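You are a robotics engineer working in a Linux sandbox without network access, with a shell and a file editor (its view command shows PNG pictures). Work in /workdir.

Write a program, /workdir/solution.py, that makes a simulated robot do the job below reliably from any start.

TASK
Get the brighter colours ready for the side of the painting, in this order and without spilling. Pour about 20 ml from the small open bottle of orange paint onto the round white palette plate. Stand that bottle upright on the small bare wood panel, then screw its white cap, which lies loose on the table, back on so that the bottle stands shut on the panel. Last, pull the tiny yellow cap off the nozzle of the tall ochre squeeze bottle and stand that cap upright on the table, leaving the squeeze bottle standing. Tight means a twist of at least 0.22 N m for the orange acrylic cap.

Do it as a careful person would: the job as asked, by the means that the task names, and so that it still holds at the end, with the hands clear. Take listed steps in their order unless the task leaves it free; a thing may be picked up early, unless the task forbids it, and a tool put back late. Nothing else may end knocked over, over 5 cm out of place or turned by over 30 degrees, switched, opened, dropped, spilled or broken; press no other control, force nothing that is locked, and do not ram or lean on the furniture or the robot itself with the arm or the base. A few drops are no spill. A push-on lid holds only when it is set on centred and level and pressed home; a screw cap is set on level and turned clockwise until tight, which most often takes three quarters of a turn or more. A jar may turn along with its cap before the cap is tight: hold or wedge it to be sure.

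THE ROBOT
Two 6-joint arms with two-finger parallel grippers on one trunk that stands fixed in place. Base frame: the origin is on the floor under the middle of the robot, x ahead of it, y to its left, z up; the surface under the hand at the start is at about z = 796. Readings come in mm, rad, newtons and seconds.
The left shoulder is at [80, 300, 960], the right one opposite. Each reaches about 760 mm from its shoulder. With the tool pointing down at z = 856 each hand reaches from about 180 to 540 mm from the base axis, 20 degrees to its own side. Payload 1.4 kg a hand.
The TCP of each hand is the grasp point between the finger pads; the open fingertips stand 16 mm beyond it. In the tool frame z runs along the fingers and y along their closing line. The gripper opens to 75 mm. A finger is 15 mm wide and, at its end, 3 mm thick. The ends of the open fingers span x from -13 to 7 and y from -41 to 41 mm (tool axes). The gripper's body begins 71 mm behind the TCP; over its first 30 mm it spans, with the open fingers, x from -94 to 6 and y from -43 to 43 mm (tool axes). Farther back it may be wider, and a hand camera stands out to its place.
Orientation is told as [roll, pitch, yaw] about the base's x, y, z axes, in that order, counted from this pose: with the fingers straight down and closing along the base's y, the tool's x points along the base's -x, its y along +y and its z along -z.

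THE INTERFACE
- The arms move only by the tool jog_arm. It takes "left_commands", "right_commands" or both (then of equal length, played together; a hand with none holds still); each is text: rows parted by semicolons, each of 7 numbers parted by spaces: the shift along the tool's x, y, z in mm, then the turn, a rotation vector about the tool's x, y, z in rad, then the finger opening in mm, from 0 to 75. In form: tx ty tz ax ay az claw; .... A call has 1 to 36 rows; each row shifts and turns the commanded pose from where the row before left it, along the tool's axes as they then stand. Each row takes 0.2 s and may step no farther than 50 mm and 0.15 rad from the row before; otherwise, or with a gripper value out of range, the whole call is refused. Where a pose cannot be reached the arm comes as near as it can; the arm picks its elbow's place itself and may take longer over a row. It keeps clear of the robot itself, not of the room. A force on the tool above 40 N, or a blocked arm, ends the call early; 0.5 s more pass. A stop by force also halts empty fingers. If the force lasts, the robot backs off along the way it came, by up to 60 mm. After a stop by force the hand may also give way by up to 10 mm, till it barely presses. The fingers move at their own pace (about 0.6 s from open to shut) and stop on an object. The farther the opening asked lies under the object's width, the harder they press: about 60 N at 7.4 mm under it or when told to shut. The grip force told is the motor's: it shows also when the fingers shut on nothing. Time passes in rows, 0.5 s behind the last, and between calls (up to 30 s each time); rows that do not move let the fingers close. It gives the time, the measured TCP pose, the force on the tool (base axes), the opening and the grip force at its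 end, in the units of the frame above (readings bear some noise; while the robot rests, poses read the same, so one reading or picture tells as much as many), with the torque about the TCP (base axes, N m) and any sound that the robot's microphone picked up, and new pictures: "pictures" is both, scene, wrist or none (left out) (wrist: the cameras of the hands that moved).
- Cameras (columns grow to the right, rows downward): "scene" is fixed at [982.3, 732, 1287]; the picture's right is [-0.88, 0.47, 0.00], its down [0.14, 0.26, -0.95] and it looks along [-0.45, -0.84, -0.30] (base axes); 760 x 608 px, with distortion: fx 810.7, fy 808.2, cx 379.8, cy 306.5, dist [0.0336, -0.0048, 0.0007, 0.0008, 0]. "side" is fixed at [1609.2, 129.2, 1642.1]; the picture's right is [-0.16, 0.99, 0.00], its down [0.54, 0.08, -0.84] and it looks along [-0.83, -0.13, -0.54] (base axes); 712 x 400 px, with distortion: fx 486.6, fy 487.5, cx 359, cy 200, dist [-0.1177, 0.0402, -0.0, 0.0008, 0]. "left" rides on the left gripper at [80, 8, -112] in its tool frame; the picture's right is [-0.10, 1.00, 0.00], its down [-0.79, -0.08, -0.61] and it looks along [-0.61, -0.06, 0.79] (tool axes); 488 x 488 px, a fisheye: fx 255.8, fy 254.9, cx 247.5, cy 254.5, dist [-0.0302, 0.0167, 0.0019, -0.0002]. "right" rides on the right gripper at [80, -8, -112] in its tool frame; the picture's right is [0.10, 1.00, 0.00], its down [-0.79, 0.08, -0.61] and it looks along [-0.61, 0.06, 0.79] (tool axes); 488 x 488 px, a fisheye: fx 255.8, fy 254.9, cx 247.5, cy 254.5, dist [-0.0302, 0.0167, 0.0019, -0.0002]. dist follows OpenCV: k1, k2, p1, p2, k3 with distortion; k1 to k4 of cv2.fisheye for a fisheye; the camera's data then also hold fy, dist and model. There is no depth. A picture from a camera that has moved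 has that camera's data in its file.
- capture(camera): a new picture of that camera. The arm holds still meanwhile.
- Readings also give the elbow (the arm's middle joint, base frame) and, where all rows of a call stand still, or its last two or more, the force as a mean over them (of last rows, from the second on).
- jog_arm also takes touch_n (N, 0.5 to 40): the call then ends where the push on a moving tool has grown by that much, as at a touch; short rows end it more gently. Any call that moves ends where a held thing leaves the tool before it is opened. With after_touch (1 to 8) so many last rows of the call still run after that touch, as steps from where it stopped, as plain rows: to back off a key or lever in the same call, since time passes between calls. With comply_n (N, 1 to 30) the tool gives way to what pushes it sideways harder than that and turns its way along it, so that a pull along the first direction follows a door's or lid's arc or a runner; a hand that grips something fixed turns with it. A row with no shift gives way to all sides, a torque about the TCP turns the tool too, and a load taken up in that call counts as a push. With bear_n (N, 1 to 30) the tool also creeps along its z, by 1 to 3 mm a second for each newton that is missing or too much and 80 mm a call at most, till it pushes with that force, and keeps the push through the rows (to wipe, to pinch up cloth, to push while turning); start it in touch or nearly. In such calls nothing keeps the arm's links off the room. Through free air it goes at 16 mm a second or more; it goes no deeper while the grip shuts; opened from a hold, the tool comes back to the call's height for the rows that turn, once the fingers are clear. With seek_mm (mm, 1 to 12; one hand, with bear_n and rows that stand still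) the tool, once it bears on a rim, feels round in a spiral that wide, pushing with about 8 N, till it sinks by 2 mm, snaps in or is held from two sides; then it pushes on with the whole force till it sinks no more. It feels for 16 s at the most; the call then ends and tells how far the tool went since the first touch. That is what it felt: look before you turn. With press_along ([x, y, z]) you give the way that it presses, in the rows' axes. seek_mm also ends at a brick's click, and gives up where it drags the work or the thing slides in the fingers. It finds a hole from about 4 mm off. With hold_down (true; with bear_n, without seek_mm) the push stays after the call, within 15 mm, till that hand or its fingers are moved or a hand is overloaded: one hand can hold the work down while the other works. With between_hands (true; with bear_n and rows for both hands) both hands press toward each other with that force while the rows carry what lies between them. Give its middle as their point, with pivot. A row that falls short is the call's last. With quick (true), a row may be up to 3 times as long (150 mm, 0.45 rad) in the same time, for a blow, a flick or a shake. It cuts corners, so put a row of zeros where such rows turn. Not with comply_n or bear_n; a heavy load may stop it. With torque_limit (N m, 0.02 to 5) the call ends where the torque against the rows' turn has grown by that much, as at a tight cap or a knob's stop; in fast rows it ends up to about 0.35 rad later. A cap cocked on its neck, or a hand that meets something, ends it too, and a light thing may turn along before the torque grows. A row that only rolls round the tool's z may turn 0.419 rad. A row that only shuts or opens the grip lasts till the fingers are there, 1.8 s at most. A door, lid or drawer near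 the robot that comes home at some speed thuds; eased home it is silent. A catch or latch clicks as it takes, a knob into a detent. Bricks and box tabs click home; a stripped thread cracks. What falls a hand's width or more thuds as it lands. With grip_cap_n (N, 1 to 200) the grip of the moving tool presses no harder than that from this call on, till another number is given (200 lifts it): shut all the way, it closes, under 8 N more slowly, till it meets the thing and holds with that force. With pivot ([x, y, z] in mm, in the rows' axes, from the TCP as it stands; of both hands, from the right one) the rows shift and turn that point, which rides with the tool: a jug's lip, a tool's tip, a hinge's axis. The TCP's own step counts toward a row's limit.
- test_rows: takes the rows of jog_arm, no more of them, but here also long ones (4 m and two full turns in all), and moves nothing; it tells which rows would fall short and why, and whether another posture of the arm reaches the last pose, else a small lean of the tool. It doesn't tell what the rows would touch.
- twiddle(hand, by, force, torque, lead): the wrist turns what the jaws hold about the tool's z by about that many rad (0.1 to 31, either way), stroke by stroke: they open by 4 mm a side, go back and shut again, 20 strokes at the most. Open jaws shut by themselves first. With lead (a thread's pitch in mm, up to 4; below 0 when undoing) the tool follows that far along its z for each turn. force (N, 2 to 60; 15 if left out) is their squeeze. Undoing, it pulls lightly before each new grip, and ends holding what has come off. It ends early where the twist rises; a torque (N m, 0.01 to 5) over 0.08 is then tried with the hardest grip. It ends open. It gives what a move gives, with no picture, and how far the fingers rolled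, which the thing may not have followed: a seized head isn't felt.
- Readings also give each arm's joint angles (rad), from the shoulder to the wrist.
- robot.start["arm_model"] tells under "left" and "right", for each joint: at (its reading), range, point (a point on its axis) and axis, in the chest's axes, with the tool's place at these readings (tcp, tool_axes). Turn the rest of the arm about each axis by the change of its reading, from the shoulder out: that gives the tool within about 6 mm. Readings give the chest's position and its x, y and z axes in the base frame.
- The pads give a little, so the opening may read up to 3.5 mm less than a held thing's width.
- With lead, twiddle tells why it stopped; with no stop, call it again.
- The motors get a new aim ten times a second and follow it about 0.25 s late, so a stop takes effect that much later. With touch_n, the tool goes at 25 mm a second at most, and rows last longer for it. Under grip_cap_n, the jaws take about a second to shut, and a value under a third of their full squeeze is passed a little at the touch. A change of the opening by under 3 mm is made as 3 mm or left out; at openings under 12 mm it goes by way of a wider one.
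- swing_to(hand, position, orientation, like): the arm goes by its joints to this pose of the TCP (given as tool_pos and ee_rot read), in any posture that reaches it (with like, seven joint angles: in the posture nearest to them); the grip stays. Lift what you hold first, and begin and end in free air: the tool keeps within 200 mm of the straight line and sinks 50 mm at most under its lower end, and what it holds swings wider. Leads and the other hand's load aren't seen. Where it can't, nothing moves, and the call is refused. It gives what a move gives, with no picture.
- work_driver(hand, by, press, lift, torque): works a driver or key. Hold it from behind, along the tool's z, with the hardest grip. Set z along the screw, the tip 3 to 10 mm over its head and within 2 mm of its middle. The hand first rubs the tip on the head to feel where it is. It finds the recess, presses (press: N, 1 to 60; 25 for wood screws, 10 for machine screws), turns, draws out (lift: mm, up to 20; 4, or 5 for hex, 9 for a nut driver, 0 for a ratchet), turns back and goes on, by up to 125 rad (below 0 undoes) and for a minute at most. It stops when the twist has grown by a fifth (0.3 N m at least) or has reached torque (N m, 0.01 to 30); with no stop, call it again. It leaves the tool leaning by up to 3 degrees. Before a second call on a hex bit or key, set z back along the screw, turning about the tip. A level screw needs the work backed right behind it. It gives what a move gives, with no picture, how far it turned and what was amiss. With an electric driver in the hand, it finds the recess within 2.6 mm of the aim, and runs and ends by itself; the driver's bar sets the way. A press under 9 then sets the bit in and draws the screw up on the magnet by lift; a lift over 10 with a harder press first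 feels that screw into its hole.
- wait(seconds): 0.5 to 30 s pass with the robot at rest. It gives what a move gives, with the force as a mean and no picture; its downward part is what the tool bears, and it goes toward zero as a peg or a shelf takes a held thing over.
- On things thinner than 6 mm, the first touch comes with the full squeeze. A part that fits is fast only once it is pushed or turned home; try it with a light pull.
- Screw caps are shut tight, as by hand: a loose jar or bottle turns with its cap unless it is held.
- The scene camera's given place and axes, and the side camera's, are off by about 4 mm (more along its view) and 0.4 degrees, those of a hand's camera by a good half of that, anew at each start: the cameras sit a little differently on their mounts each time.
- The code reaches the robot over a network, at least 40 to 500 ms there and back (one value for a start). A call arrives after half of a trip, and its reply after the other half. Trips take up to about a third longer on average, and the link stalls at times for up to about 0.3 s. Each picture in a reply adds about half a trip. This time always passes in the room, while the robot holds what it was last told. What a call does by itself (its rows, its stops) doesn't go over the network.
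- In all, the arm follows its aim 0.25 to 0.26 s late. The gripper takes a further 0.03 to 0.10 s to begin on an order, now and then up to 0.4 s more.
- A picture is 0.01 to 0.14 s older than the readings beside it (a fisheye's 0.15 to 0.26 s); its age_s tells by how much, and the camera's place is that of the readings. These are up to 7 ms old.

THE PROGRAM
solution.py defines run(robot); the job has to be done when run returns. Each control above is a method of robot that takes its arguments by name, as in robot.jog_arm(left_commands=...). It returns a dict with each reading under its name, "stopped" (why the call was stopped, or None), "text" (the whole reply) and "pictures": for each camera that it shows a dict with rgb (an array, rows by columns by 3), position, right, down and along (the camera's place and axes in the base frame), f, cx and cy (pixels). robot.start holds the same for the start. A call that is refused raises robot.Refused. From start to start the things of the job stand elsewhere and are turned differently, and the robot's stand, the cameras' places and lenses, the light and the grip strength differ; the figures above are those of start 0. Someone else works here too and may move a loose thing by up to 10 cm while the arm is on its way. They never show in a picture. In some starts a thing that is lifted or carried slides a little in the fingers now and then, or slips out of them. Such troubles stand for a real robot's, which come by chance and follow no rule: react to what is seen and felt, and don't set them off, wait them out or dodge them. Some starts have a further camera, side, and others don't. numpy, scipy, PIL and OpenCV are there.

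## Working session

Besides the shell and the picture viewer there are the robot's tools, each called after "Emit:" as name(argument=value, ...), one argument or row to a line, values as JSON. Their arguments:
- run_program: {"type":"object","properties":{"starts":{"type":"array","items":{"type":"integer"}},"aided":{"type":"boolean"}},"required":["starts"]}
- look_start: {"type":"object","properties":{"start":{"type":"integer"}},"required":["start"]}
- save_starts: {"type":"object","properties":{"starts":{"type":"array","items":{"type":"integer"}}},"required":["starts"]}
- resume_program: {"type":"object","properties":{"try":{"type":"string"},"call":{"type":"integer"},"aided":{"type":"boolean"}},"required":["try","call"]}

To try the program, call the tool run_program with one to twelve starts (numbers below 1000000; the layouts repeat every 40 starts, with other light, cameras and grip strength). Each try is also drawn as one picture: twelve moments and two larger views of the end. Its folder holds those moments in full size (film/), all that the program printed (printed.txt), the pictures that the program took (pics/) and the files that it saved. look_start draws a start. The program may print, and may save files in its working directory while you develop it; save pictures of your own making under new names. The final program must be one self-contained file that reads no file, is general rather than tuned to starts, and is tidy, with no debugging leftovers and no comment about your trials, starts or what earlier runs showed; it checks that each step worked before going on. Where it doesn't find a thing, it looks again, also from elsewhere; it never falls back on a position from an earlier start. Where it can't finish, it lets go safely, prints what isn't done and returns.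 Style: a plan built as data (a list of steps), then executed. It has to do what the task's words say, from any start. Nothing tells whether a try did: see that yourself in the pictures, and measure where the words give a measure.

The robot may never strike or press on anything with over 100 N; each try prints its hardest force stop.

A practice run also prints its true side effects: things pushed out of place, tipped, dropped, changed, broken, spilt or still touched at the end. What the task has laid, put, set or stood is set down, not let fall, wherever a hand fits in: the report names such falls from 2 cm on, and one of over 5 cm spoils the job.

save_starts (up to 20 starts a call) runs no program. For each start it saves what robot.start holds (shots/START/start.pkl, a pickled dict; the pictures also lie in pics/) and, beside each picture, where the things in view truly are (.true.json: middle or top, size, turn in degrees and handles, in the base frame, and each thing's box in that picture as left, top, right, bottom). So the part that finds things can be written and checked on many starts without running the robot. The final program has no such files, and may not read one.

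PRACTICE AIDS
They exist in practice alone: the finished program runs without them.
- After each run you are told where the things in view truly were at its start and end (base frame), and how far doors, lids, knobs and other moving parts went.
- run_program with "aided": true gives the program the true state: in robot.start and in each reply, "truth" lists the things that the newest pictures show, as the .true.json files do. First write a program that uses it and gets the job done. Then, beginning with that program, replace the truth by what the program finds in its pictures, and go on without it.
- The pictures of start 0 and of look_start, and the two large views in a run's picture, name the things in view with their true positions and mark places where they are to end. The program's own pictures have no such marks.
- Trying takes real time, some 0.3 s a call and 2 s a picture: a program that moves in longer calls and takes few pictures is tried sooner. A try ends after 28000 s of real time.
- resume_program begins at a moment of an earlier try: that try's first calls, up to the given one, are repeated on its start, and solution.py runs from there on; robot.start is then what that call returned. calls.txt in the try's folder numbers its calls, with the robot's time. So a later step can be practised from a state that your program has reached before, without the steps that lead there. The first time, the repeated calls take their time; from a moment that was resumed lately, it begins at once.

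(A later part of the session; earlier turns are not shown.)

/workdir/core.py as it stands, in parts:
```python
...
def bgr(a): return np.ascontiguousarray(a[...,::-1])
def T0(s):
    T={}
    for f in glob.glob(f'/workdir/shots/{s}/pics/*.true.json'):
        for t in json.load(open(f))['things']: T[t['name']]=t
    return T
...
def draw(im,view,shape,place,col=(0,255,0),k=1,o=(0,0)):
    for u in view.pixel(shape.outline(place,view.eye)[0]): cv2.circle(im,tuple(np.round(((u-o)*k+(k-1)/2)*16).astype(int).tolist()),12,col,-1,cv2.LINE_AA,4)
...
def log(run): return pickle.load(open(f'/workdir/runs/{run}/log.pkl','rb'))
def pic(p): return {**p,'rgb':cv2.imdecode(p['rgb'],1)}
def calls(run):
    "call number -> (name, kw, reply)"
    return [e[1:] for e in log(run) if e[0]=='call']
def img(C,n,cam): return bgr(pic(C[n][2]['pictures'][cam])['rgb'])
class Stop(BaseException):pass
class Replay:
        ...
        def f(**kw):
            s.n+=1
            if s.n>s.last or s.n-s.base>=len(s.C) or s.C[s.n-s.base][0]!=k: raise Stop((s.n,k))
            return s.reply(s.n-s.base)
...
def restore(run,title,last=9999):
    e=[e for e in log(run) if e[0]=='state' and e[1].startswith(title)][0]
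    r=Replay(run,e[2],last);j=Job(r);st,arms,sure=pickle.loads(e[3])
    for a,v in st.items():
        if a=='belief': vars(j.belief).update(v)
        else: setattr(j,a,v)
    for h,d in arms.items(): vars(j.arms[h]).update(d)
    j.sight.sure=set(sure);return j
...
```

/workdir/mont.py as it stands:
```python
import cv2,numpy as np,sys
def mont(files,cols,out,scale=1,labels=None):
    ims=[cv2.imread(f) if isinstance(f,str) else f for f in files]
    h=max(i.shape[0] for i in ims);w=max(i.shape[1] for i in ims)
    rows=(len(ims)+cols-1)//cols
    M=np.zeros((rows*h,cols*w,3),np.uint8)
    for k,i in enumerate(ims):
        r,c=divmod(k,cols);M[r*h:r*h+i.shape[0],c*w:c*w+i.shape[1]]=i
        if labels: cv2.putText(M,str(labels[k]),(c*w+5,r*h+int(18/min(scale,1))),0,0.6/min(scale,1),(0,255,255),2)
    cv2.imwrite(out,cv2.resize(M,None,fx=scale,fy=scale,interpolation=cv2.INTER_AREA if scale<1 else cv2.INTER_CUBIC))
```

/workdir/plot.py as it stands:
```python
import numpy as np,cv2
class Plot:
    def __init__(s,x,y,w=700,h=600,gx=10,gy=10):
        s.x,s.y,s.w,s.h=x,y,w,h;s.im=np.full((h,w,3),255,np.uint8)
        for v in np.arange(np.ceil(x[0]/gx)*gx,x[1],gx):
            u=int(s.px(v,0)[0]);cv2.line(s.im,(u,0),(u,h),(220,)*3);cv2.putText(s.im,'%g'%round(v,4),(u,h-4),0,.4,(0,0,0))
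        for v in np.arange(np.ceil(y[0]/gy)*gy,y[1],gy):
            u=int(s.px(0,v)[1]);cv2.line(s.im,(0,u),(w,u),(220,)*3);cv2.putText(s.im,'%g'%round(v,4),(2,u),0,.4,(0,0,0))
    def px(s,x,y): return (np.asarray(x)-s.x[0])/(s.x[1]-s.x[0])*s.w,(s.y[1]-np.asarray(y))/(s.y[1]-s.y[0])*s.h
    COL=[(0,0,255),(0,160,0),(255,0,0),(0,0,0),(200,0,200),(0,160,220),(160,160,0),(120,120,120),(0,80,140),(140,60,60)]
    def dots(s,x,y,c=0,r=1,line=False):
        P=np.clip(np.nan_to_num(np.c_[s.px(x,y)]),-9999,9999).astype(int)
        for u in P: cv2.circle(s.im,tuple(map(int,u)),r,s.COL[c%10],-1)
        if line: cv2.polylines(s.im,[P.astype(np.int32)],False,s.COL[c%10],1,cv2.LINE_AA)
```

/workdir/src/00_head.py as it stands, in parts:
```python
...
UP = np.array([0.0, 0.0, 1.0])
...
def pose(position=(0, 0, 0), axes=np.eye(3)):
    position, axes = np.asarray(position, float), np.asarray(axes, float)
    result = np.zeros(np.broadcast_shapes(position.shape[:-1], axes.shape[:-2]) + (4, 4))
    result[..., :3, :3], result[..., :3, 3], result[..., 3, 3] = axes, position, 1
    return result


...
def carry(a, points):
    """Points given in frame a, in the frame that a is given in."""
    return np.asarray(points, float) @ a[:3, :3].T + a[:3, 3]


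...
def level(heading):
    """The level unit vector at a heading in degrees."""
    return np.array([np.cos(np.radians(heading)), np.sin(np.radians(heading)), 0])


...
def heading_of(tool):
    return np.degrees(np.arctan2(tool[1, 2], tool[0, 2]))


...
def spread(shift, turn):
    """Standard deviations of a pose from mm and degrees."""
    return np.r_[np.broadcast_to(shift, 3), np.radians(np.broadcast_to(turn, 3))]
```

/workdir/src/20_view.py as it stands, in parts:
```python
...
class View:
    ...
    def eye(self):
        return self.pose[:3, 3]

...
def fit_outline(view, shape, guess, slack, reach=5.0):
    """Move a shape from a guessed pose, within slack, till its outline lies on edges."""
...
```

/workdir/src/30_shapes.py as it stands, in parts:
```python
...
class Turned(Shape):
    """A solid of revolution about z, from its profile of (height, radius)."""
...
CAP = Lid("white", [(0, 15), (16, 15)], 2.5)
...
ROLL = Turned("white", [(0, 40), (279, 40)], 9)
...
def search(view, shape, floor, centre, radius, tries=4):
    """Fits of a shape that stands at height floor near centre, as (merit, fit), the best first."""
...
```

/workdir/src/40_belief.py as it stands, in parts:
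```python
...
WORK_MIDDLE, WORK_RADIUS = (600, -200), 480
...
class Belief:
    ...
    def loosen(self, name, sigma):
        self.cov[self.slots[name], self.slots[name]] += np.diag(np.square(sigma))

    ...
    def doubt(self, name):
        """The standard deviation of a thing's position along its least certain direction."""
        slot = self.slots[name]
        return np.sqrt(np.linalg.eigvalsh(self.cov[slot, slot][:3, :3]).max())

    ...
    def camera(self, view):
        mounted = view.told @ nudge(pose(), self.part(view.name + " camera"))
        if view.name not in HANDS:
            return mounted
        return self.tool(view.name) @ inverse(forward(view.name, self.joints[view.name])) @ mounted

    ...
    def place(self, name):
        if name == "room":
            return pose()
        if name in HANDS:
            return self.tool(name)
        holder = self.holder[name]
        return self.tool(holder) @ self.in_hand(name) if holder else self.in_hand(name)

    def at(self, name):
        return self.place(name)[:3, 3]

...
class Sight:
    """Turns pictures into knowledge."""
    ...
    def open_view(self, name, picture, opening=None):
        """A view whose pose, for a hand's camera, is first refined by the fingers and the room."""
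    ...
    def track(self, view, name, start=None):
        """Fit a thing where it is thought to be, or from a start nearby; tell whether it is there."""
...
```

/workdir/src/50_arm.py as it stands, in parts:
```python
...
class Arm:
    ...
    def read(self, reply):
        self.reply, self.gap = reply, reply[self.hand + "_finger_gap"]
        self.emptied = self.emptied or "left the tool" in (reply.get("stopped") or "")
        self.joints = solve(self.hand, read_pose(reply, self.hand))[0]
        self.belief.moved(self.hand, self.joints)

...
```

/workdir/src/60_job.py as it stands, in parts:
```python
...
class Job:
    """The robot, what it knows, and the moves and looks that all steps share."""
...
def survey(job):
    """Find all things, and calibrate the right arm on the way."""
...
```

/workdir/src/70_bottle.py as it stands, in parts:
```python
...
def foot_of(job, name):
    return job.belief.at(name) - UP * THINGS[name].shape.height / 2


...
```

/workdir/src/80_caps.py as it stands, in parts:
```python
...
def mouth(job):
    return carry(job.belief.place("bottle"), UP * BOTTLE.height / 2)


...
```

```bash
cd /workdir; cat > t51.py <<'E'
from core import *
for d in sorted(glob.glob('runs/025*/log.pkl')):
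    R=d.split('/')[1];j=restore(R,'pull');t=T0(int(R[-3:])%40)
    print(R[-3:],'roll',(j.belief.at('roll')-t['paper towel roll']['centre'])[:2].round(),j.belief.doubt('roll').round(),'squeeze',(j.belief.at('squeeze')-t['yellow paint squeeze bottle']['centre']).round(),j.belief.doubt('squeeze').round())
E
python3 t51.py; for r in 243 247; do awk '/^== set the white/,/^== screw/' runs/025_start$r/trace.txt | grep -v 'fuse.*room' | sed -e 's/cmd-q.*gap/gap/' -e 's/ M \[[^]]*\]//' -e 's/ t [0-9.]* / /' | grep -E 'fuse|off \[.* -[0-9]+\.[0-9]* ' | awk '/fuse/ || $0 ~ /off/' | cut -c1-130 | awk 'NR<=9 || /fuse/ || (/off/ && 1)' | awk '{ if ($0 ~ /fuse/) print; else { split($0,a,"off \\["); split(a[2],b," "); if (b[3]<-2.5) print } }' | head -34; done
```

```text
241 roll [-1.  3.] 6.0 squeeze [-1.  1.  4.] 2.0
242 roll [-1. -3.] 6.0 squeeze [6. 1. 3.] 2.0
243 roll [-5. -3.] 10.0 squeeze [1. 2. 4.] 2.0
246 roll [ 7. -5.] 8.0 squeeze [5. 2. 4.] 2.0
247 roll [11. -5.] 8.0 squeeze [2. 1. 3.] 2.0
252 roll [-3. -1.] 5.0 squeeze [-6. -4.  4.] 2.0
255 roll [-3.  1.] 10.0 squeeze [-7.  4.  4.] 2.0
264 roll [29. 11.] 17.0 squeeze [-9. -2.  2.] 2.0
268 roll [ -5. -13.] 9.0 squeeze [-16.  -4.   4.] 2.0
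276 roll [ 5. -1.] 6.0 squeeze [10.  1.  4.] 2.0
304 roll [-7. -5.] 17.0 squeeze [-7. -3.  2.] 2.0
   fuse #120 scene bottle share 0.73 n 93 [-2.3 -0.1  0.6 -1.8 -0.2 -0. ] 
   fuse #120 scene squeeze share 0.92 n 133 [-4.1 -2.9 -2.  -0.5  0.3 -0.1] 
   fuse #123 right cap share 1.00 n 53 [-1.9 -4.4  1.6 -0.6 -0.4  0. ] 
   fuse #123 right bottle share 0.97 n 121 [-1.4 -0.7  4.   1.3  0.  -0. ] 
   fuse #125 right cap share 0.98 n 52 [-1.2 -2.8  0.7 -0.3  0.6 -0. ] 
   fuse #125 right bottle share 0.97 n 119 [-0.9 -2.   1.4  1.6 -0.3 -0. ] 
   fuse #127 right cap share 0.96 n 51 [ 0.2 -1.  -0.   0.4 -0.7  0. ] 
   fuse #127 right bottle share 0.84 n 103 [ 0.3 -2.6  1.1  1.8 -0.7 -0. ] 
 #131 r tcp [ 442.8 -237.3  960.4] gap 28.5 F [3.4, -1.7, 6.4]   off [ -1.5  -1.3 -10.7  -0.7   0.3   0. ]
   fuse #132 right cap share 1.00 n 52 [-0.3 -1.8  0.9 -0.4 -0.  -0. ] 
 #135 r tcp [ 441.1 -238.6  960.4] gap 28.5 F [2.9, -1.5, 6.8]   off [ -0.2  -1.2 -11.   -1.3   0.7  -0.1]
   fuse #136 right cap share 0.98 n 52 [-0.2 -1.5  0.5 -0.3 -0.  -0. ] 
 #137 r tcp [ 441.7 -238.   972.2] gap 28.5 F [-1.0, -0.7, 1.0]   off [-0.   1.3 -4.8 -0.3  0.7 -0.3]
 #142 r tcp [ 442.4 -235.   960.7] gap 28.5 F [2.4, -1.2, 6.9]   off [ -0.6  -1.7 -11.4  -1.3   1.3  -0.3]
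   fuse #143 right cap share 1.00 n 53 [-0.3 -1.   0.2 -0.2 -0.1 -0. ] 
 #144 r tcp [ 440.1 -238.4  970.8] gap 28.5 F [1.8, 0.2, 1.6]   off [ 0.5 -2.5 -3.4 -0.9  0.9 -0.5]
 #148 r tcp [ 442.2 -239.   961.1] gap 28.5 F [2.9, -2.6, 6.8]   off [ -1.6  -1.9 -11.7  -1.3   1.3  -0.1]
   fuse #149 right cap share 1.00 n 53 [-0.3 -0.5 -0.   0.7  0.1  0. ] 
 #150 r tcp [ 441.9 -234.1  970. ] gap 28.5 F [0.8, -0.1, 1.4]   off [ 0.5 -0.8 -2.6 -0.3  0.8 -0.4]
 #155 r tcp [ 443.8 -234.4  960.8] gap 28.5 F [3.7, -2.0, 7.7]   off [ -1.4  -0.5 -11.4  -1.    0.9   0.2]
   fuse #156 right cap share 1.00 n 52 [-0.2  0.1  0.4  0.4  0.1  0. ] 
 #158 r tcp [ 442.1 -235.9  961. ] gap 28.5 F [2.8, -1.6, 7.8]   off [ -0.4  -2.  -11.9  -1.1   1.4  -0. ]
   fuse #159 right cap share 1.00 n 53 [ 0.4 -0.4 -0.1  0.3  0.1  0. ] 
 #160 r tcp [ 439.6 -241.6  970.8] gap 28.5 F [0.7, 0.3, 1.0]   off [ 0.7 -0.5 -3.5 -0.7  0.8 -0.2]
 #164 r tcp [ 442.6 -241.1  961.5] gap 28.5 F [3.9, -2.1, 9.4]   off [ -2.3  -1.  -12.3  -1.3   1.7   0.1]
   fuse #165 right cap share 1.00 n 53 [-0.1 -0.  -0.2  0.7  0.   0. ] 
 #171 r tcp [ 443.3 -232.3  952.6] gap 28.5 F [1.2, -0.8, 3.5]   off [-0.6 -1.1 -3.2 -0.5  0.5 -0. ]
   fuse #172 right cap share 1.00 n 53 [ 0.  -0.3  0.2 -1.7  0.3 -0. ] 
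   fuse #101 scene bottle share 0.71 n 91 [ 1.3  1.  -0.3  0.6  0.5  0. ] 
   fuse #101 scene squeeze share 1.00 n 146 [-3.3 -1.5 -2.6  0.3 -0.4  0. ] 
   fuse #104 right cap share 1.00 n 52 [-0.  -3.6  1.5  1.   0.7 -0. ] 
   fuse #104 right bottle share 0.95 n 119 [-1.  -5.2  4.4  1.5 -0.1  0. ] 
   fuse #106 right cap share 1.00 n 50 [-0.2 -2.1  0.6  0.7  1.2 -0. ] 
   fuse #106 right bottle share 0.95 n 117 [-0.5 -4.2  3.5  1.9 -0.1  0. ] 
   fuse #108 right cap share 0.96 n 51 [-0.5 -0.6  0.1  1.2  0.3 -0. ] 
   fuse #108 right bottle share 0.88 n 108 [ 0.  -2.6  2.2  1.7 -0.3  0. ] 
 #111 r tcp [ 442.3 -185.3  958.3] gap 28.7 F [3.5, 0.0, 8.2]   off [ -0.6  -1.1 -11.6  -1.2   0.1   0.4]
   fuse #112 right cap share 0.98 n 50 [0.4 0.1 0.4 0.4 0.2 0. ] 
 #113 r tcp [ 443.1 -186.5  967.2] gap 28.7 F [2.1, -0.4, 1.6]   off [-1.8 -1.4 -2.8 -0.6  0.2  0.2]
 #116 r tcp [ 441.8 -186.6  959. ] gap 28.7 F [3.6, -1.0, 8.0]   off [ -0.5  -1.4 -12.6  -0.7   0.6   0.5]
   fuse #117 right cap share 0.98 n 52 [ 0.2 -0.2 -0.2  0.2 -0.5 -0. ] 
 #118 r tcp [ 441.9 -184.   970.1] gap 28.7 F [1.4, -1.2, 1.1]   off [-0.5 -0.9 -5.5 -0.2  0.4 -0.1]
 #123 r tcp [ 442.9 -184.7  959.4] gap 28.7 F [4.2, -1.7, 8.5]   off [ -1.5  -0.3 -12.8  -1.    0.7   0. ]
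   fuse #124 right cap share 0.98 n 50 [-0.2  0.   0.   0.1 -0.1  0. ] 
 #130 r tcp [ 442.4 -187.9  959.2] gap 28.7 F [2.5, -1.0, 7.4]   off [ -1.2  -1.6 -12.6  -1.1   0.8   0.1]
   fuse #131 right cap share 1.00 n 51 [ 0.   0.   0.1  0.3 -0.3  0. ] 
 #137 r tcp [ 442.6 -182.3  959.6] gap 28.7 F [3.1, -2.4, 9.5]   off [ -0.8  -1.3 -13.1  -0.5   1.    0. ]
   fuse #138 right cap share 1.00 n 51 [-0.1  0.2  0.  -0.   0.1  0. ] 
 #139 r tcp [ 441.9 -185.2  969.9] gap 28.7 F [0.7, 0.5, 1.1]   off [-0.4 -1.4 -5.5 -0.4  0.8 -0.4]
 #143 r tcp [ 443.1 -185.7  959.6] gap 28.7 F [4.7, -1.3, 9.4]   off [ -1.6  -0.9 -13.1  -0.8   0.6   0.2]
   fuse #144 right cap share 0.96 n 50 [ 0.2 -0.1 -0.1  0.  -0.3 -0. ] 
 #150 r tcp [ 442.3 -189.5  959.2] gap 28.7 F [4.2, -2.5, 7.9]   off [ -1.3  -1.6 -12.7  -1.1   0.6   0.5]
   fuse #151 right cap share 0.96 n 50 [-0.3 -0.2  0.3  0.3 -0.3 -0. ] 
 #152 r tcp [ 442.9 -179.5  967.9] gap 28.7 F [2.5, 0.1, 2.0]   off [-0.9 -2.6 -3.5 -0.7  0.5 -0.1]
 #157 r tcp [ 442.  -181.2  959.7] gap 28.7 F [3.7, -1.7, 10.2]   off [  0.1  -0.9 -13.3  -0.6   0.5   0.4]
   fuse #158 right cap share 0.98 n 51 [ 0.5  1.2 -0.5 -0.3 -0.2 -0. ] 
 #163 r tcp [ 441.7 -186.5  950.5] gap 28.7 F [-1.4, -0.8, 2.6]   off [-0.5 -2.3 -4.  -1.   0.2  0.4]
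   fuse #164 right cap share 1.00 n 51 [-0.1  0.  -0.1 -0.4  0.5  0. ] 
```

```bash
cd /workdir; cat > t52.py <<'E'
from core import *
rows=[]
for R,ns in (('025_start243',(127,132,136,143,149,156,159,165,172)),('025_start247',(108,112,117,124,131,138,144,151,164))):
    C=calls(R)
    ims=[np.clip(280*(cv2.resize(img(C,n,'right')[185:275,205:285],None,fx=3.6,fy=3.6,interpolation=cv2.INTER_CUBIC)[::-1,::-1]/255.)**.7,0,255).astype(np.uint8) for n in ns]
    for im,n in zip(ims,ns): cv2.putText(im,str(n),(5,15),0,.5,(0,255,0),1)
    ims.append(ims[0]*0)
    rows+= [np.hstack(ims[:5]),np.hstack(ims[5:])]
cv2.imwrite('v/a.png',np.vstack(rows))
E
python3 t52.py
```

```text
(no output)
```

View /workdir/v/a.png

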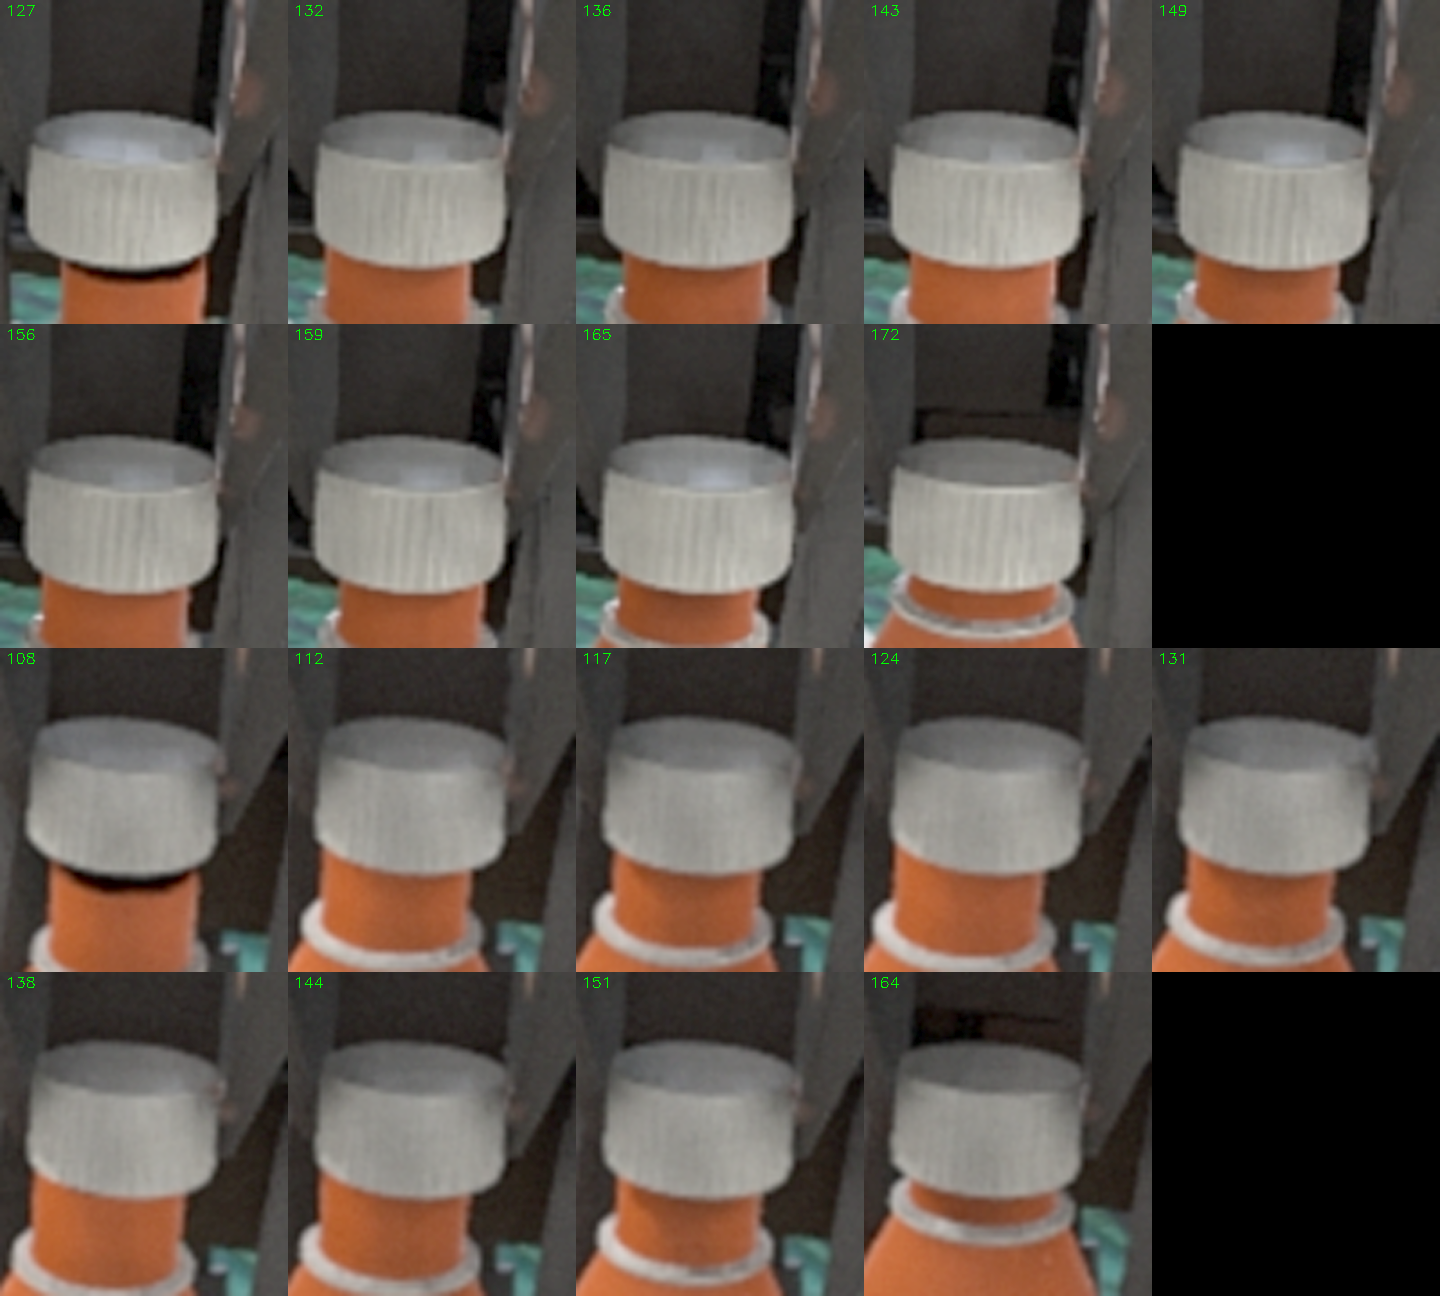

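```bash
cd /workdir; cat > t53.py <<'E'
from core import *
NECK=Turned("orange",[(0,22.3),(18,13.3),(18,14.7),(20.2,14.7),(20.2,11.8),(30,11.8)],2,plain=[(16.5,20.5)])
for R,ns in (('025_start243',(123,125,127,132,136,143,149,156,159,165,172)),('025_start247',(104,106,108,112,117,124,131,138,144,151,158,164))):
    C=calls(R);j=restore(R,'set the white');b=j.belief
    for n in ns:
        j.right.read(C[n-1][2]);h=heading_of(j.right.tool)
        v=j.sight.open_view('right',pic(C[n][2]['pictures']['right']),j.right.gap)
        b.loosen('cap',spread(.5,.5));j.sight.track(v,'cap')
        A=np.array([level(h),level(h+90),UP])
        d0=A@(foot_of(j,'cap')-mouth(j));j.sight.track(v,'bottle');d1=A@(foot_of(j,'cap')-mouth(j))
        v.pose=b.camera(v)
        g=b.place('bottle')@pose([0,0,96.5+15-66.5]);f=fit_outline(v,NECK,g,spread(2,1),3)
        cf=fit_outline(v,CAP,b.place('cap'),spread(2,2),3)
        m=carry(f.pose,UP*21.5);c=carry(cf.pose,-UP*8)
        # rays through both points, cut with one level plane
        cut=lambda p:v.eye+(p-v.eye)*(m[2]-v.eye[2])/(p[2]-v.eye[2])
        print(R[-3:],n,d0.round(1),d1.round(1),'direct',(A@(c-m)).round(1),'on lip',(A@(cut(c)-m)).round(1)[:2],'%.2f'%f.share)
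E
python3 t53.py
```

```text
243 123 [-1.8  1.7 28.4] [-2.5  0.6 26.5] direct [-0.4  1.  24.9] on lip [60.7  4. ] 0.60
243 125 [-2.4  2.3 12.5] [-1.6  2.  12.3] direct [ 2.2  2.4 11.2] on lip [30.4  4.3] 0.63
243 127 [-2.   2.1  4.3] [-1.2  2.7  4.4] direct [3.7 2.6 3.3] on lip [11.9  3.1] 0.68
243 132 [ 1.6 -1.3 -2. ] [ 1.7 -1.3 -2.4] direct [ 7.4 -0.9 -2.2] on lip [ 1.6 -1.2] 0.62
243 136 [-0.1 -0.1 -2.4] [ 0.1  0.2 -2.6] direct [ 5.2  0.8 -1.8] on lip [0.4 0.5] 0.62
243 143 [ 3.8 -0.1 -2.5] [ 3.4  0.1 -3.1] direct [ 8.6  1.  -2.3] on lip [2.3 0.5] 0.62
243 149 [-0.5 -0.8 -2.9] [-0.6 -0.7 -3.1] direct [ 5.   0.2 -2. ] on lip [-0.4 -0.2] 0.59
243 156 [ 4.2 -0.7 -3.1] [ 3.7 -0.5 -3.5] direct [ 8.8  0.3 -2.5] on lip [ 2.2 -0.2] 0.62
243 159 [ 1.8  0.3 -3.3] [ 1.8  0.9 -3.2] direct [ 7.4  1.8 -2.6] on lip [0.4 1.3] 0.60
243 165 [-3.  -1.1 -2.9] [-3.1 -1.1 -3.1] direct [ 0.  -0.7 -3.6] on lip [-9.7 -1.4] 0.53
243 172 [  5.4   0.8 -11.8] [  5.2   0.6 -11.9] direct [  9.3   0.5 -12.6] on lip [-22.6  -1.6] 0.47
247 104 [-0.9  0.  29.7] [ 1.1 -0.7 28.7] direct [ 4.3 -0.5 26.3] on lip [69.4  4.3] 0.61
247 106 [-0.8  2.  13.5] [ 0.5  1.7 12.7] direct [ 5.5  2.3 10.9] on lip [32.7  4.1] 0.64
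247 108 [-0.6  1.2  5.4] [0.  1.3 4.9] direct [5.4 1.7 2.8] on lip [12.4  2.2] 0.71
247 112 [ 1.6 -0.9 -1. ] [ 1.7 -1.2 -1.5] direct [ 8.3 -0.8 -1.5] on lip [ 4.3 -1.1] 0.64
247 117 [ 0.4 -1.1 -1.2] [ 0.3 -0.9 -1.5] direct [ 6.6 -0.4 -1. ] on lip [ 4.1 -0.6] 0.62
247 124 [ 2.7 -1.8 -1.3] [ 2.7 -1.8 -1.4] direct [ 8.5 -1.1 -1.9] on lip [ 3.6 -1.5] 0.66
247 131 [-0.2 -1.6 -1.6] [-0.1 -1.5 -1.7] direct [ 6.6 -0.7 -1.4] on lip [ 2.9 -1. ] 0.62
247 138 [ 5.5 -1.  -1.3] [ 5.4 -0.9 -1.6] direct [11.2 -0.2 -2.6] on lip [ 4.7 -0.8] 0.68
247 144 [ 2.2 -2.  -1.7] [ 2.5 -1.7 -1.5] direct [ 9.  -0.8 -1.7] on lip [ 4.6 -1.2] 0.62
247 151 [-1.2 -1.1 -1.7] [-1.3 -1.1 -2. ] direct [ 4.1 -0.3 -2.1] on lip [-1.4 -0.8] 0.61
247 158 [ 7.  -0.1 -1.6] [ 7.   0.2 -1.6] direct [12.9  0.6 -2.4] on lip [6.7 0.1] 0.68
247 164 [  1.8   0.1 -10.8] [  2.1  -0.1 -10.7] direct [  6.6   0.7 -11.4] on lip [-23.5  -1.6] 0.45
```

```bash
cd /workdir; cat > t54.py <<'E'
from core import *
R=sys.argv[1];C=calls(R);t=np.array(T0(24)['paper towel roll']['centre'])
tb=Sight.take_bearings;ims=[]
def tb2(s,view):
    tb(s,view);fs=search(view,ROLL,800,WORK_MIDDLE,WORK_RADIUS)
    print(view.name,[(round(m,2),(f.pose[:3,3]-t).round().tolist()) for m,f in fs if m>.8],'->',(s.belief.at('roll')-t).round() if 'roll' in s.belief.base else None,s.votes['roll'].max().round(2))
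    im=bgr(view.rgb);draw(im,view,ROLL,pose(t));ims.append(cv2.resize(im[::-1,::-1] if view.name=='right' else im[100:500,100:500],(400,400)))
Sight.take_bearings=tb2
j=Job(Replay(R,0,40))
try: survey(j)
except Stop: pass
ims+=[ims[0]*0]*(8-len(ims));cv2.imwrite('v/a.png',np.vstack([np.hstack(ims[:4]),np.hstack(ims[4:8])]))
E
python3 t54.py 025_start304;python3 t54.py 025_start264
```

```text
scene [(np.float64(1.08), [-31.0, 4.0, 3.0]), (np.float64(1.05), [-36.0, -29.0, 2.0]), (np.float64(1.01), [-7.0, 2.0, 6.0]), (np.float64(0.98), [-78.0, -76.0, -2.0])] -> [-31.   3.   0.] 0.28
side [(np.float64(1.25), [-34.0, 3.0, -3.0]), (np.float64(1.11), [-79.0, 11.0, 2.0]), (np.float64(1.02), [58.0, -12.0, 3.0]), (np.float64(1.0), [-92.0, 14.0, 4.0])] -> [-31.   3.   0.] 0.73
right [(np.float64(0.93), [62.0, -28.0, 0.0]), (np.float64(0.91), [-27.0, 26.0, 23.0])] -> [-27.   3.   0.] 0.81
right [(np.float64(1.3), [93.0, -234.0, -7.0]), (np.float64(1.14), [25.0, 20.0, -2.0]), (np.float64(0.89), [-18.0, 179.0, 2.0])] -> [-27.   3.   0.] 0.81
right [(np.float64(0.85), [387.0, 245.0, -7.0])] -> [-27.   3.   0.] 0.81
right [] -> [-27.   3.   0.] 0.81
scene [(np.float64(1.23), [-1.0, -2.0, -0.0]), (np.float64(1.12), [0.0, -0.0, 0.0]), (np.float64(1.08), [-43.0, -48.0, -5.0]), (np.float64(0.9), [78.0, 77.0, 4.0])] -> [-7. -5.  0.] 1.18
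scene [(np.float64(1.27), [-22.0, -0.0, -3.0]), (np.float64(1.19), [-18.0, 0.0, -2.0]), (np.float64(1.15), [-88.0, -9.0, 17.0]), (np.float64(1.0), [235.0, 43.0, -2.0])] -> [-23.  -1.   0.] 0.47
side [(np.float64(1.06), [-100.0, -111.0, 5.0]), (np.float64(1.02), [-77.0, -86.0, 2.0]), (np.float64(0.94), [326.0, 183.0, 2.0]), (np.float64(0.81), [173.0, -46.0, 1.0])] -> [1. 3. 0.] 0.58
right [(np.float64(0.89), [-24.0, 26.0, 22.0]), (np.float64(0.85), [-103.0, 203.0, -7.0]), (np.float64(0.82), [-40.0, 138.0, -6.0])] -> [-11.  -1.   0.] 0.66
right [(np.float64(1.4), [104.0, -256.0, -2.0]), (np.float64(1.26), [93.0, -225.0, 0.0]), (np.float64(1.12), [38.0, -1.0, 1.0]), (np.float64(0.8), [100.0, -113.0, -1.0])] -> [29.  7.  0.] 0.79
right [(np.float64(1.0), [206.0, 47.0, -22.0]), (np.float64(0.89), [377.0, 242.0, -2.0])] -> [29.  7.  0.] 0.79
right [(np.float64(0.84), [696.0, 229.0, 5.0]), (np.float64(0.82), [154.0, 225.0, 5.0])] -> [29.  7.  0.] 0.79
scene [(np.float64(1.3), [106.0, 26.0, 9.0]), (np.float64(1.22), [-40.0, -6.0, -9.0]), (np.float64(1.11), [-88.0, -12.0, 16.0]), (np.float64(1.04), [-132.0, -18.0, 7.0])] -> [29. 11.  0.] 1.15
```

View /workdir/v/a.png

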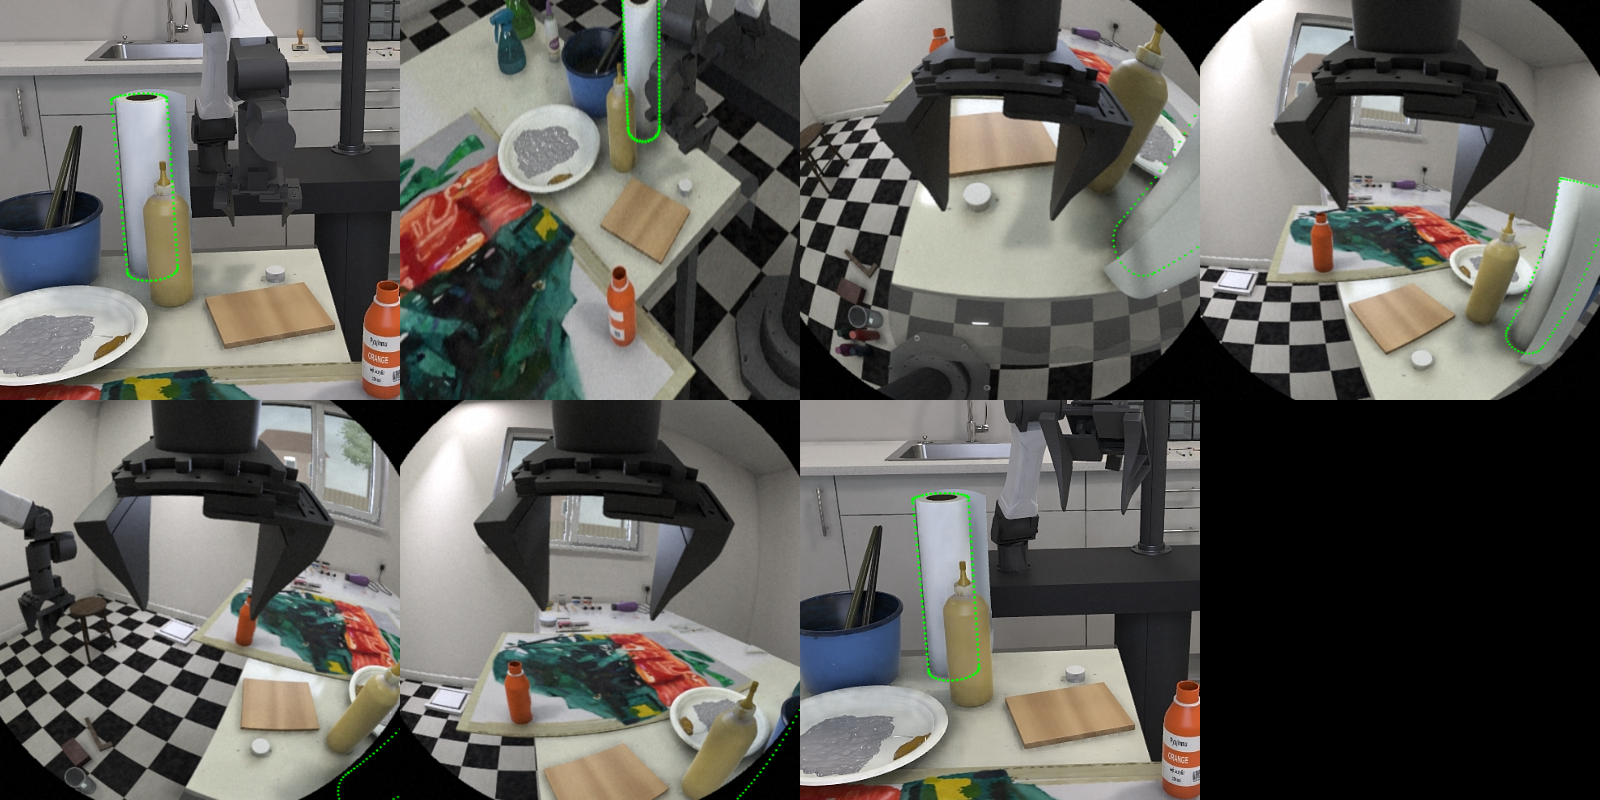

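```bash
cd /workdir && ls && wc -l src/*.py && cat build.sh && cat src/00_head.py src/10_kin.py
```

```text
__pycache__
best_019.py
build.sh
cal.pkl
cal1.py
cal2.py
cal3.py
calfit.pkl
core.py
dev
e1.py
ed.py
fake.py
lib.py
mont.py
o1.txt
o2.txt
pics
plot.py
resume.py
rolls.pkl
runs
shots
sm.py
solution.py
src
start0
summ.py
t1.py
t10.py
t11.py
t12.py
t13.py
t14.py
t15.py
t16.py
t17.py
t18.py
t19.py
t2.py
t20.py
t21.py
t22.py
t23.py
t24.py
t25.py
t26.py
t27.py
t28.py
t29.py
t3.py
t30.py
t31.py
t32.py
t33.py
t34.py
t35.py
t36.py
t37.py
t38.py
t39.py
t4.py
t40.py
t41.py
t42.py
t43.py
t44.py
t45.py
t46.py
t47.py
t48.py
t49.py
t5.py
t50.py
t51.py
t52.py
t53.py
t54.py
t6.py
t7.py
t8.py
t9.py
tcp.pkl
tcpg.pkl
tracks.pkl
v
  117 src/00_head.py
   83 src/10_kin.py
  193 src/20_view.py
  231 src/30_shapes.py
  290 src/40_belief.py
  197 src/50_arm.py
  153 src/60_job.py
  243 src/70_bottle.py
  238 src/80_caps.py
   72 src/90_run.py
 1817 total
#!/bin/bash
# build.sh [clean | extra files...]
cd /workdir
if [ "$1" = clean ]; then cat src/*.py > solution.py; else cat src/*.py "$@" dev/trace.py > solution.py; fi
python3 -m py_compile solution.py && wc -l solution.py
"""Pour orange paint on the palette, shut its bottle on the panel, uncap the squeeze bottle.

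The arms' readings are some degrees off the truth, so a Kalman filter learns the joint
offsets and the cameras' mounts from the room's straight lines and from the outlines of
the things, and tracks those things. PLAN, at the end of the file, lists the steps.

Lengths are in mm and poses are 4 x 4 matrices in the base frame, unless told otherwise.
"""
from collections import namedtuple
from copy import copy

import cv2
import numpy as np
from scipy.sparse.csgraph import dijkstra
from scipy.spatial.transform import Rotation

HANDS = ("left", "right")
UP = np.array([0.0, 0.0, 1.0])
TABLE_Z, PAINTING_Z, PANEL_Z = 800.0, 805.0, 809.0
OPEN = 75.0


class Failed(Exception):
    """A step did not have its effect."""


# ---------------------------------------------------------------- geometry

def unit(v):
    v = np.asarray(v, float)
    return v / (np.linalg.norm(v, axis=-1, keepdims=True) + 1e-12)


def ramp(x, a, b):
    """0 at a, 1 at b, and constant beyond them."""
    return np.clip((x - a) / (b - a), 0, 1)


def band(x, a, b, c, d):
    return np.minimum(ramp(x, a, b), ramp(x, d, c))


def rot(vector):
    vector = np.array(vector, float)
    return Rotation.from_rotvec(vector.reshape(-1, 3)).as_matrix().reshape(vector.shape + (3,))


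def rotvec(matrix):
    return Rotation.from_matrix(matrix).as_rotvec()


def pose(position=(0, 0, 0), axes=np.eye(3)):
    position, axes = np.asarray(position, float), np.asarray(axes, float)
    result = np.zeros(np.broadcast_shapes(position.shape[:-1], axes.shape[:-2]) + (4, 4))
    result[..., :3, :3], result[..., :3, 3], result[..., 3, 3] = axes, position, 1
    return result


def inverse(a):
    return np.linalg.inv(a)


def carry(a, points):
    """Points given in frame a, in the frame that a is given in."""
    return np.asarray(points, float) @ a[:3, :3].T + a[:3, 3]


def nudge(a, change):
    """Shift a pose by change[:3] and turn it in place by change[3:]."""
    return pose(a[:3, 3] + change[:3], rot(change[3:]) @ a[:3, :3])


def difference(a, b):
    """The change that nudges b to a."""
    return np.r_[a[:3, 3] - b[:3, 3], rotvec(a[:3, :3] @ b[:3, :3].T)]


def shifted(a, by):
    return pose(a[:3, 3] + by, a[:3, :3])


def swung(a, centre, vector):
    """A pose turned about a point."""
    turn = rot(vector)
    return pose(centre + turn @ (a[:3, 3] - centre), turn @ a[:3, :3])


def between(a, b, count):
    """Evenly spaced poses from a (left out) to b."""
    change, share = difference(b, a), np.arange(1, count + 1)[:, None] / count
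    return pose(a[:3, 3] + share * change[:3], rot(share * change[3:]) @ a[:3, :3])


def level(heading):
    """The level unit vector at a heading in degrees."""
    return np.array([np.cos(np.radians(heading)), np.sin(np.radians(heading)), 0])


def aim(heading, dip):
    """Axes of a tool that points along a heading, dip degrees below level, jaws level."""
    along = level(heading) * np.cos(np.radians(dip)) - UP * np.sin(np.radians(dip))
    across = level(heading + 90)
    return np.column_stack([np.cross(across, along), across, along])


def heading_of(tool):
    return np.degrees(np.arctan2(tool[1, 2], tool[0, 2]))


def lean(a):
    """Degrees between a frame's z axis and the vertical."""
    return np.degrees(np.arccos(np.clip(a[2, 2], -1, 1)))


def spread(shift, turn):
    """Standard deviations of a pose from mm and degrees."""
    return np.r_[np.broadcast_to(shift, 3), np.radians(np.broadcast_to(turn, 3))]


# ---------------------------------------------------------------- the arms' build

SHOULDER = {"left": np.array([60.0, 300, 960]), "right": np.array([60.0, -300, 960])}
HIP, UPPER_ARM, FOREARM, WRIST_LINK, ELBOW_BEND = 20.0, 264.0, 252.2, 74.0, 0.2402
WRIST_IN_TOOL = np.array([-44.0, 0, -166.3])
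JOINT_LOW = np.array([-2.5, -1.536, 0.45, -1.536, -1.536, -2.059])
JOINT_HIGH = np.array([2.5, 2.059, 3.054, 1.536, 1.536, 2.059])

# Spheres (x, y, z, radius; tool axes) round one finger, and round the body and its camera.
FINGER_SPHERES = np.array([(0, 3, 8, 8), (-6, 5, -12, 13), (-18, 9, -34, 21),
                           (-30, 14, -56, 28), (-70, 10, -70, 22)], float)
BODY_SPHERES = np.array([(-20, 25, -86, 28), (-20, -25, -86, 28), (-68, 25, -86, 28),
                         (-68, -25, -86, 28), (-44, 0, -118, 36), (-44, 0, -160, 38),
                         (15, 0, -130, 12), (45, 0, -126, 12), (86, 0, -119, 20)], float)


def link(joints, angle):
    """Unit vectors in the arm's plane, at an angle from the vertical."""
    out = np.stack([np.cos(joints[..., 0]), np.sin(joints[..., 0]), 0 * angle], -1)
    return np.sin(angle)[..., None] * out + np.cos(angle)[..., None] * UP


def joint_points(hand, joints):
    """The shoulder, the elbow, the forearm's end and the wrist."""
    _, second, third, fourth = np.moveaxis(joints[..., :4], -1, 0)
    shoulder = SHOULDER[hand] + HIP * link(joints, 0 * second + np.pi / 2)
    elbow = shoulder + UPPER_ARM * link(joints, second)
    end = elbow + FOREARM * link(joints, second + third - ELBOW_BEND)
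    return shoulder, elbow, end, end + WRIST_LINK * link(joints, second + third + fourth)


def forward(hand, joints):
    """Tool poses of joint angles."""
    angles = np.stack([joints[..., 0], joints[..., 1:4].sum(-1), -joints[..., 4]], -1)
    axes = Rotation.from_euler("ZYX", angles).as_matrix() @ rot(joints[..., 5:] * UP)
    return pose(joint_points(hand, joints)[3] - axes @ WRIST_IN_TOOL, axes)


def solve(hand, tools):
    """Joint angles of tool poses, and the rad left to the nearest limit (below 0: no reach)."""
    wrist = tools[..., :3, 3] + tools[..., :3, :3] @ WRIST_IN_TOOL - SHOULDER[hand]
    first = np.arctan2(wrist[..., 1], wrist[..., 0])
    local = rot(-first[..., None] * UP) @ tools[..., :3, :3]
    side = np.arcsin(np.clip(local[..., 1, 2], -1, 1))
    pitch = np.arctan2(local[..., 0, 2], local[..., 2, 2]) % (2 * np.pi)
    out = np.hypot(wrist[..., 0], wrist[..., 1]) - HIP - WRIST_LINK * np.sin(pitch)
    up = wrist[..., 2] - WRIST_LINK * np.cos(pitch)
    cosine = (out ** 2 + up ** 2 - UPPER_ARM ** 2 - FOREARM ** 2) / (2 * UPPER_ARM * FOREARM)
    bend = np.arccos(np.clip(cosine, -1, 1))
    second = np.arctan2(out, up) - np.arctan2(FOREARM * np.sin(bend),
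                                              UPPER_ARM + FOREARM * np.cos(bend))
    third = bend + ELBOW_BEND
    rolled = rot(side[..., None] * [1, 0, 0]) @ rot(pitch[..., None] * [0, -1, 0]) @ local
    roll = np.arctan2(rolled[..., 1, 0], rolled[..., 0, 0])
    joints = np.stack([first, second, third, pitch - second - third, side, roll], -1)
    margin = np.minimum(joints - JOINT_LOW, JOINT_HIGH - joints).min(-1)
    return joints, margin - np.maximum(cosine - 1, 0)


def arm_spheres(hand, joints):
    """Spheres round the links of an arm."""
    shoulder, elbow, end, wrist = joint_points(hand, joints)
    forearm = joints[..., 1] + joints[..., 2]
    knee = elbow + 60 * link(joints, forearm - np.pi / 2) + 50 * link(joints, forearm)
    motor = link(joints, forearm + joints[..., 3] - np.pi / 2)
    centres = [shoulder + (elbow - shoulder) * share for share in (0.4, 0.6, 0.8, 1)]
    centres += [knee + (end - knee) * share for share in (0, 0.25, 0.5, 0.75, 1)]
    centres += [wrist + 45 * motor, (end + wrist) / 2 + 40 * motor]
    radii = np.array([36, 36, 36, 48, 45, 34, 34, 34, 42, 42, 36.0])
    centres = np.stack(centres, -2)
    return np.concatenate([centres, 0 * centres[..., :1] + radii[:, None]], -1)


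def hand_spheres(opening):
    finger = FINGER_SPHERES + [0, opening / 2, 0, 0]
    return np.vstack([finger, finger * [1, -1, 1, 1], BODY_SPHERES])


def read_pose(reply, hand):
    axes = Rotation.from_euler("xyz", reply[hand + "_ee_rot"]).as_matrix()
    return pose(reply[hand + "_tool_pos"], axes @ aim(0, 90))
```

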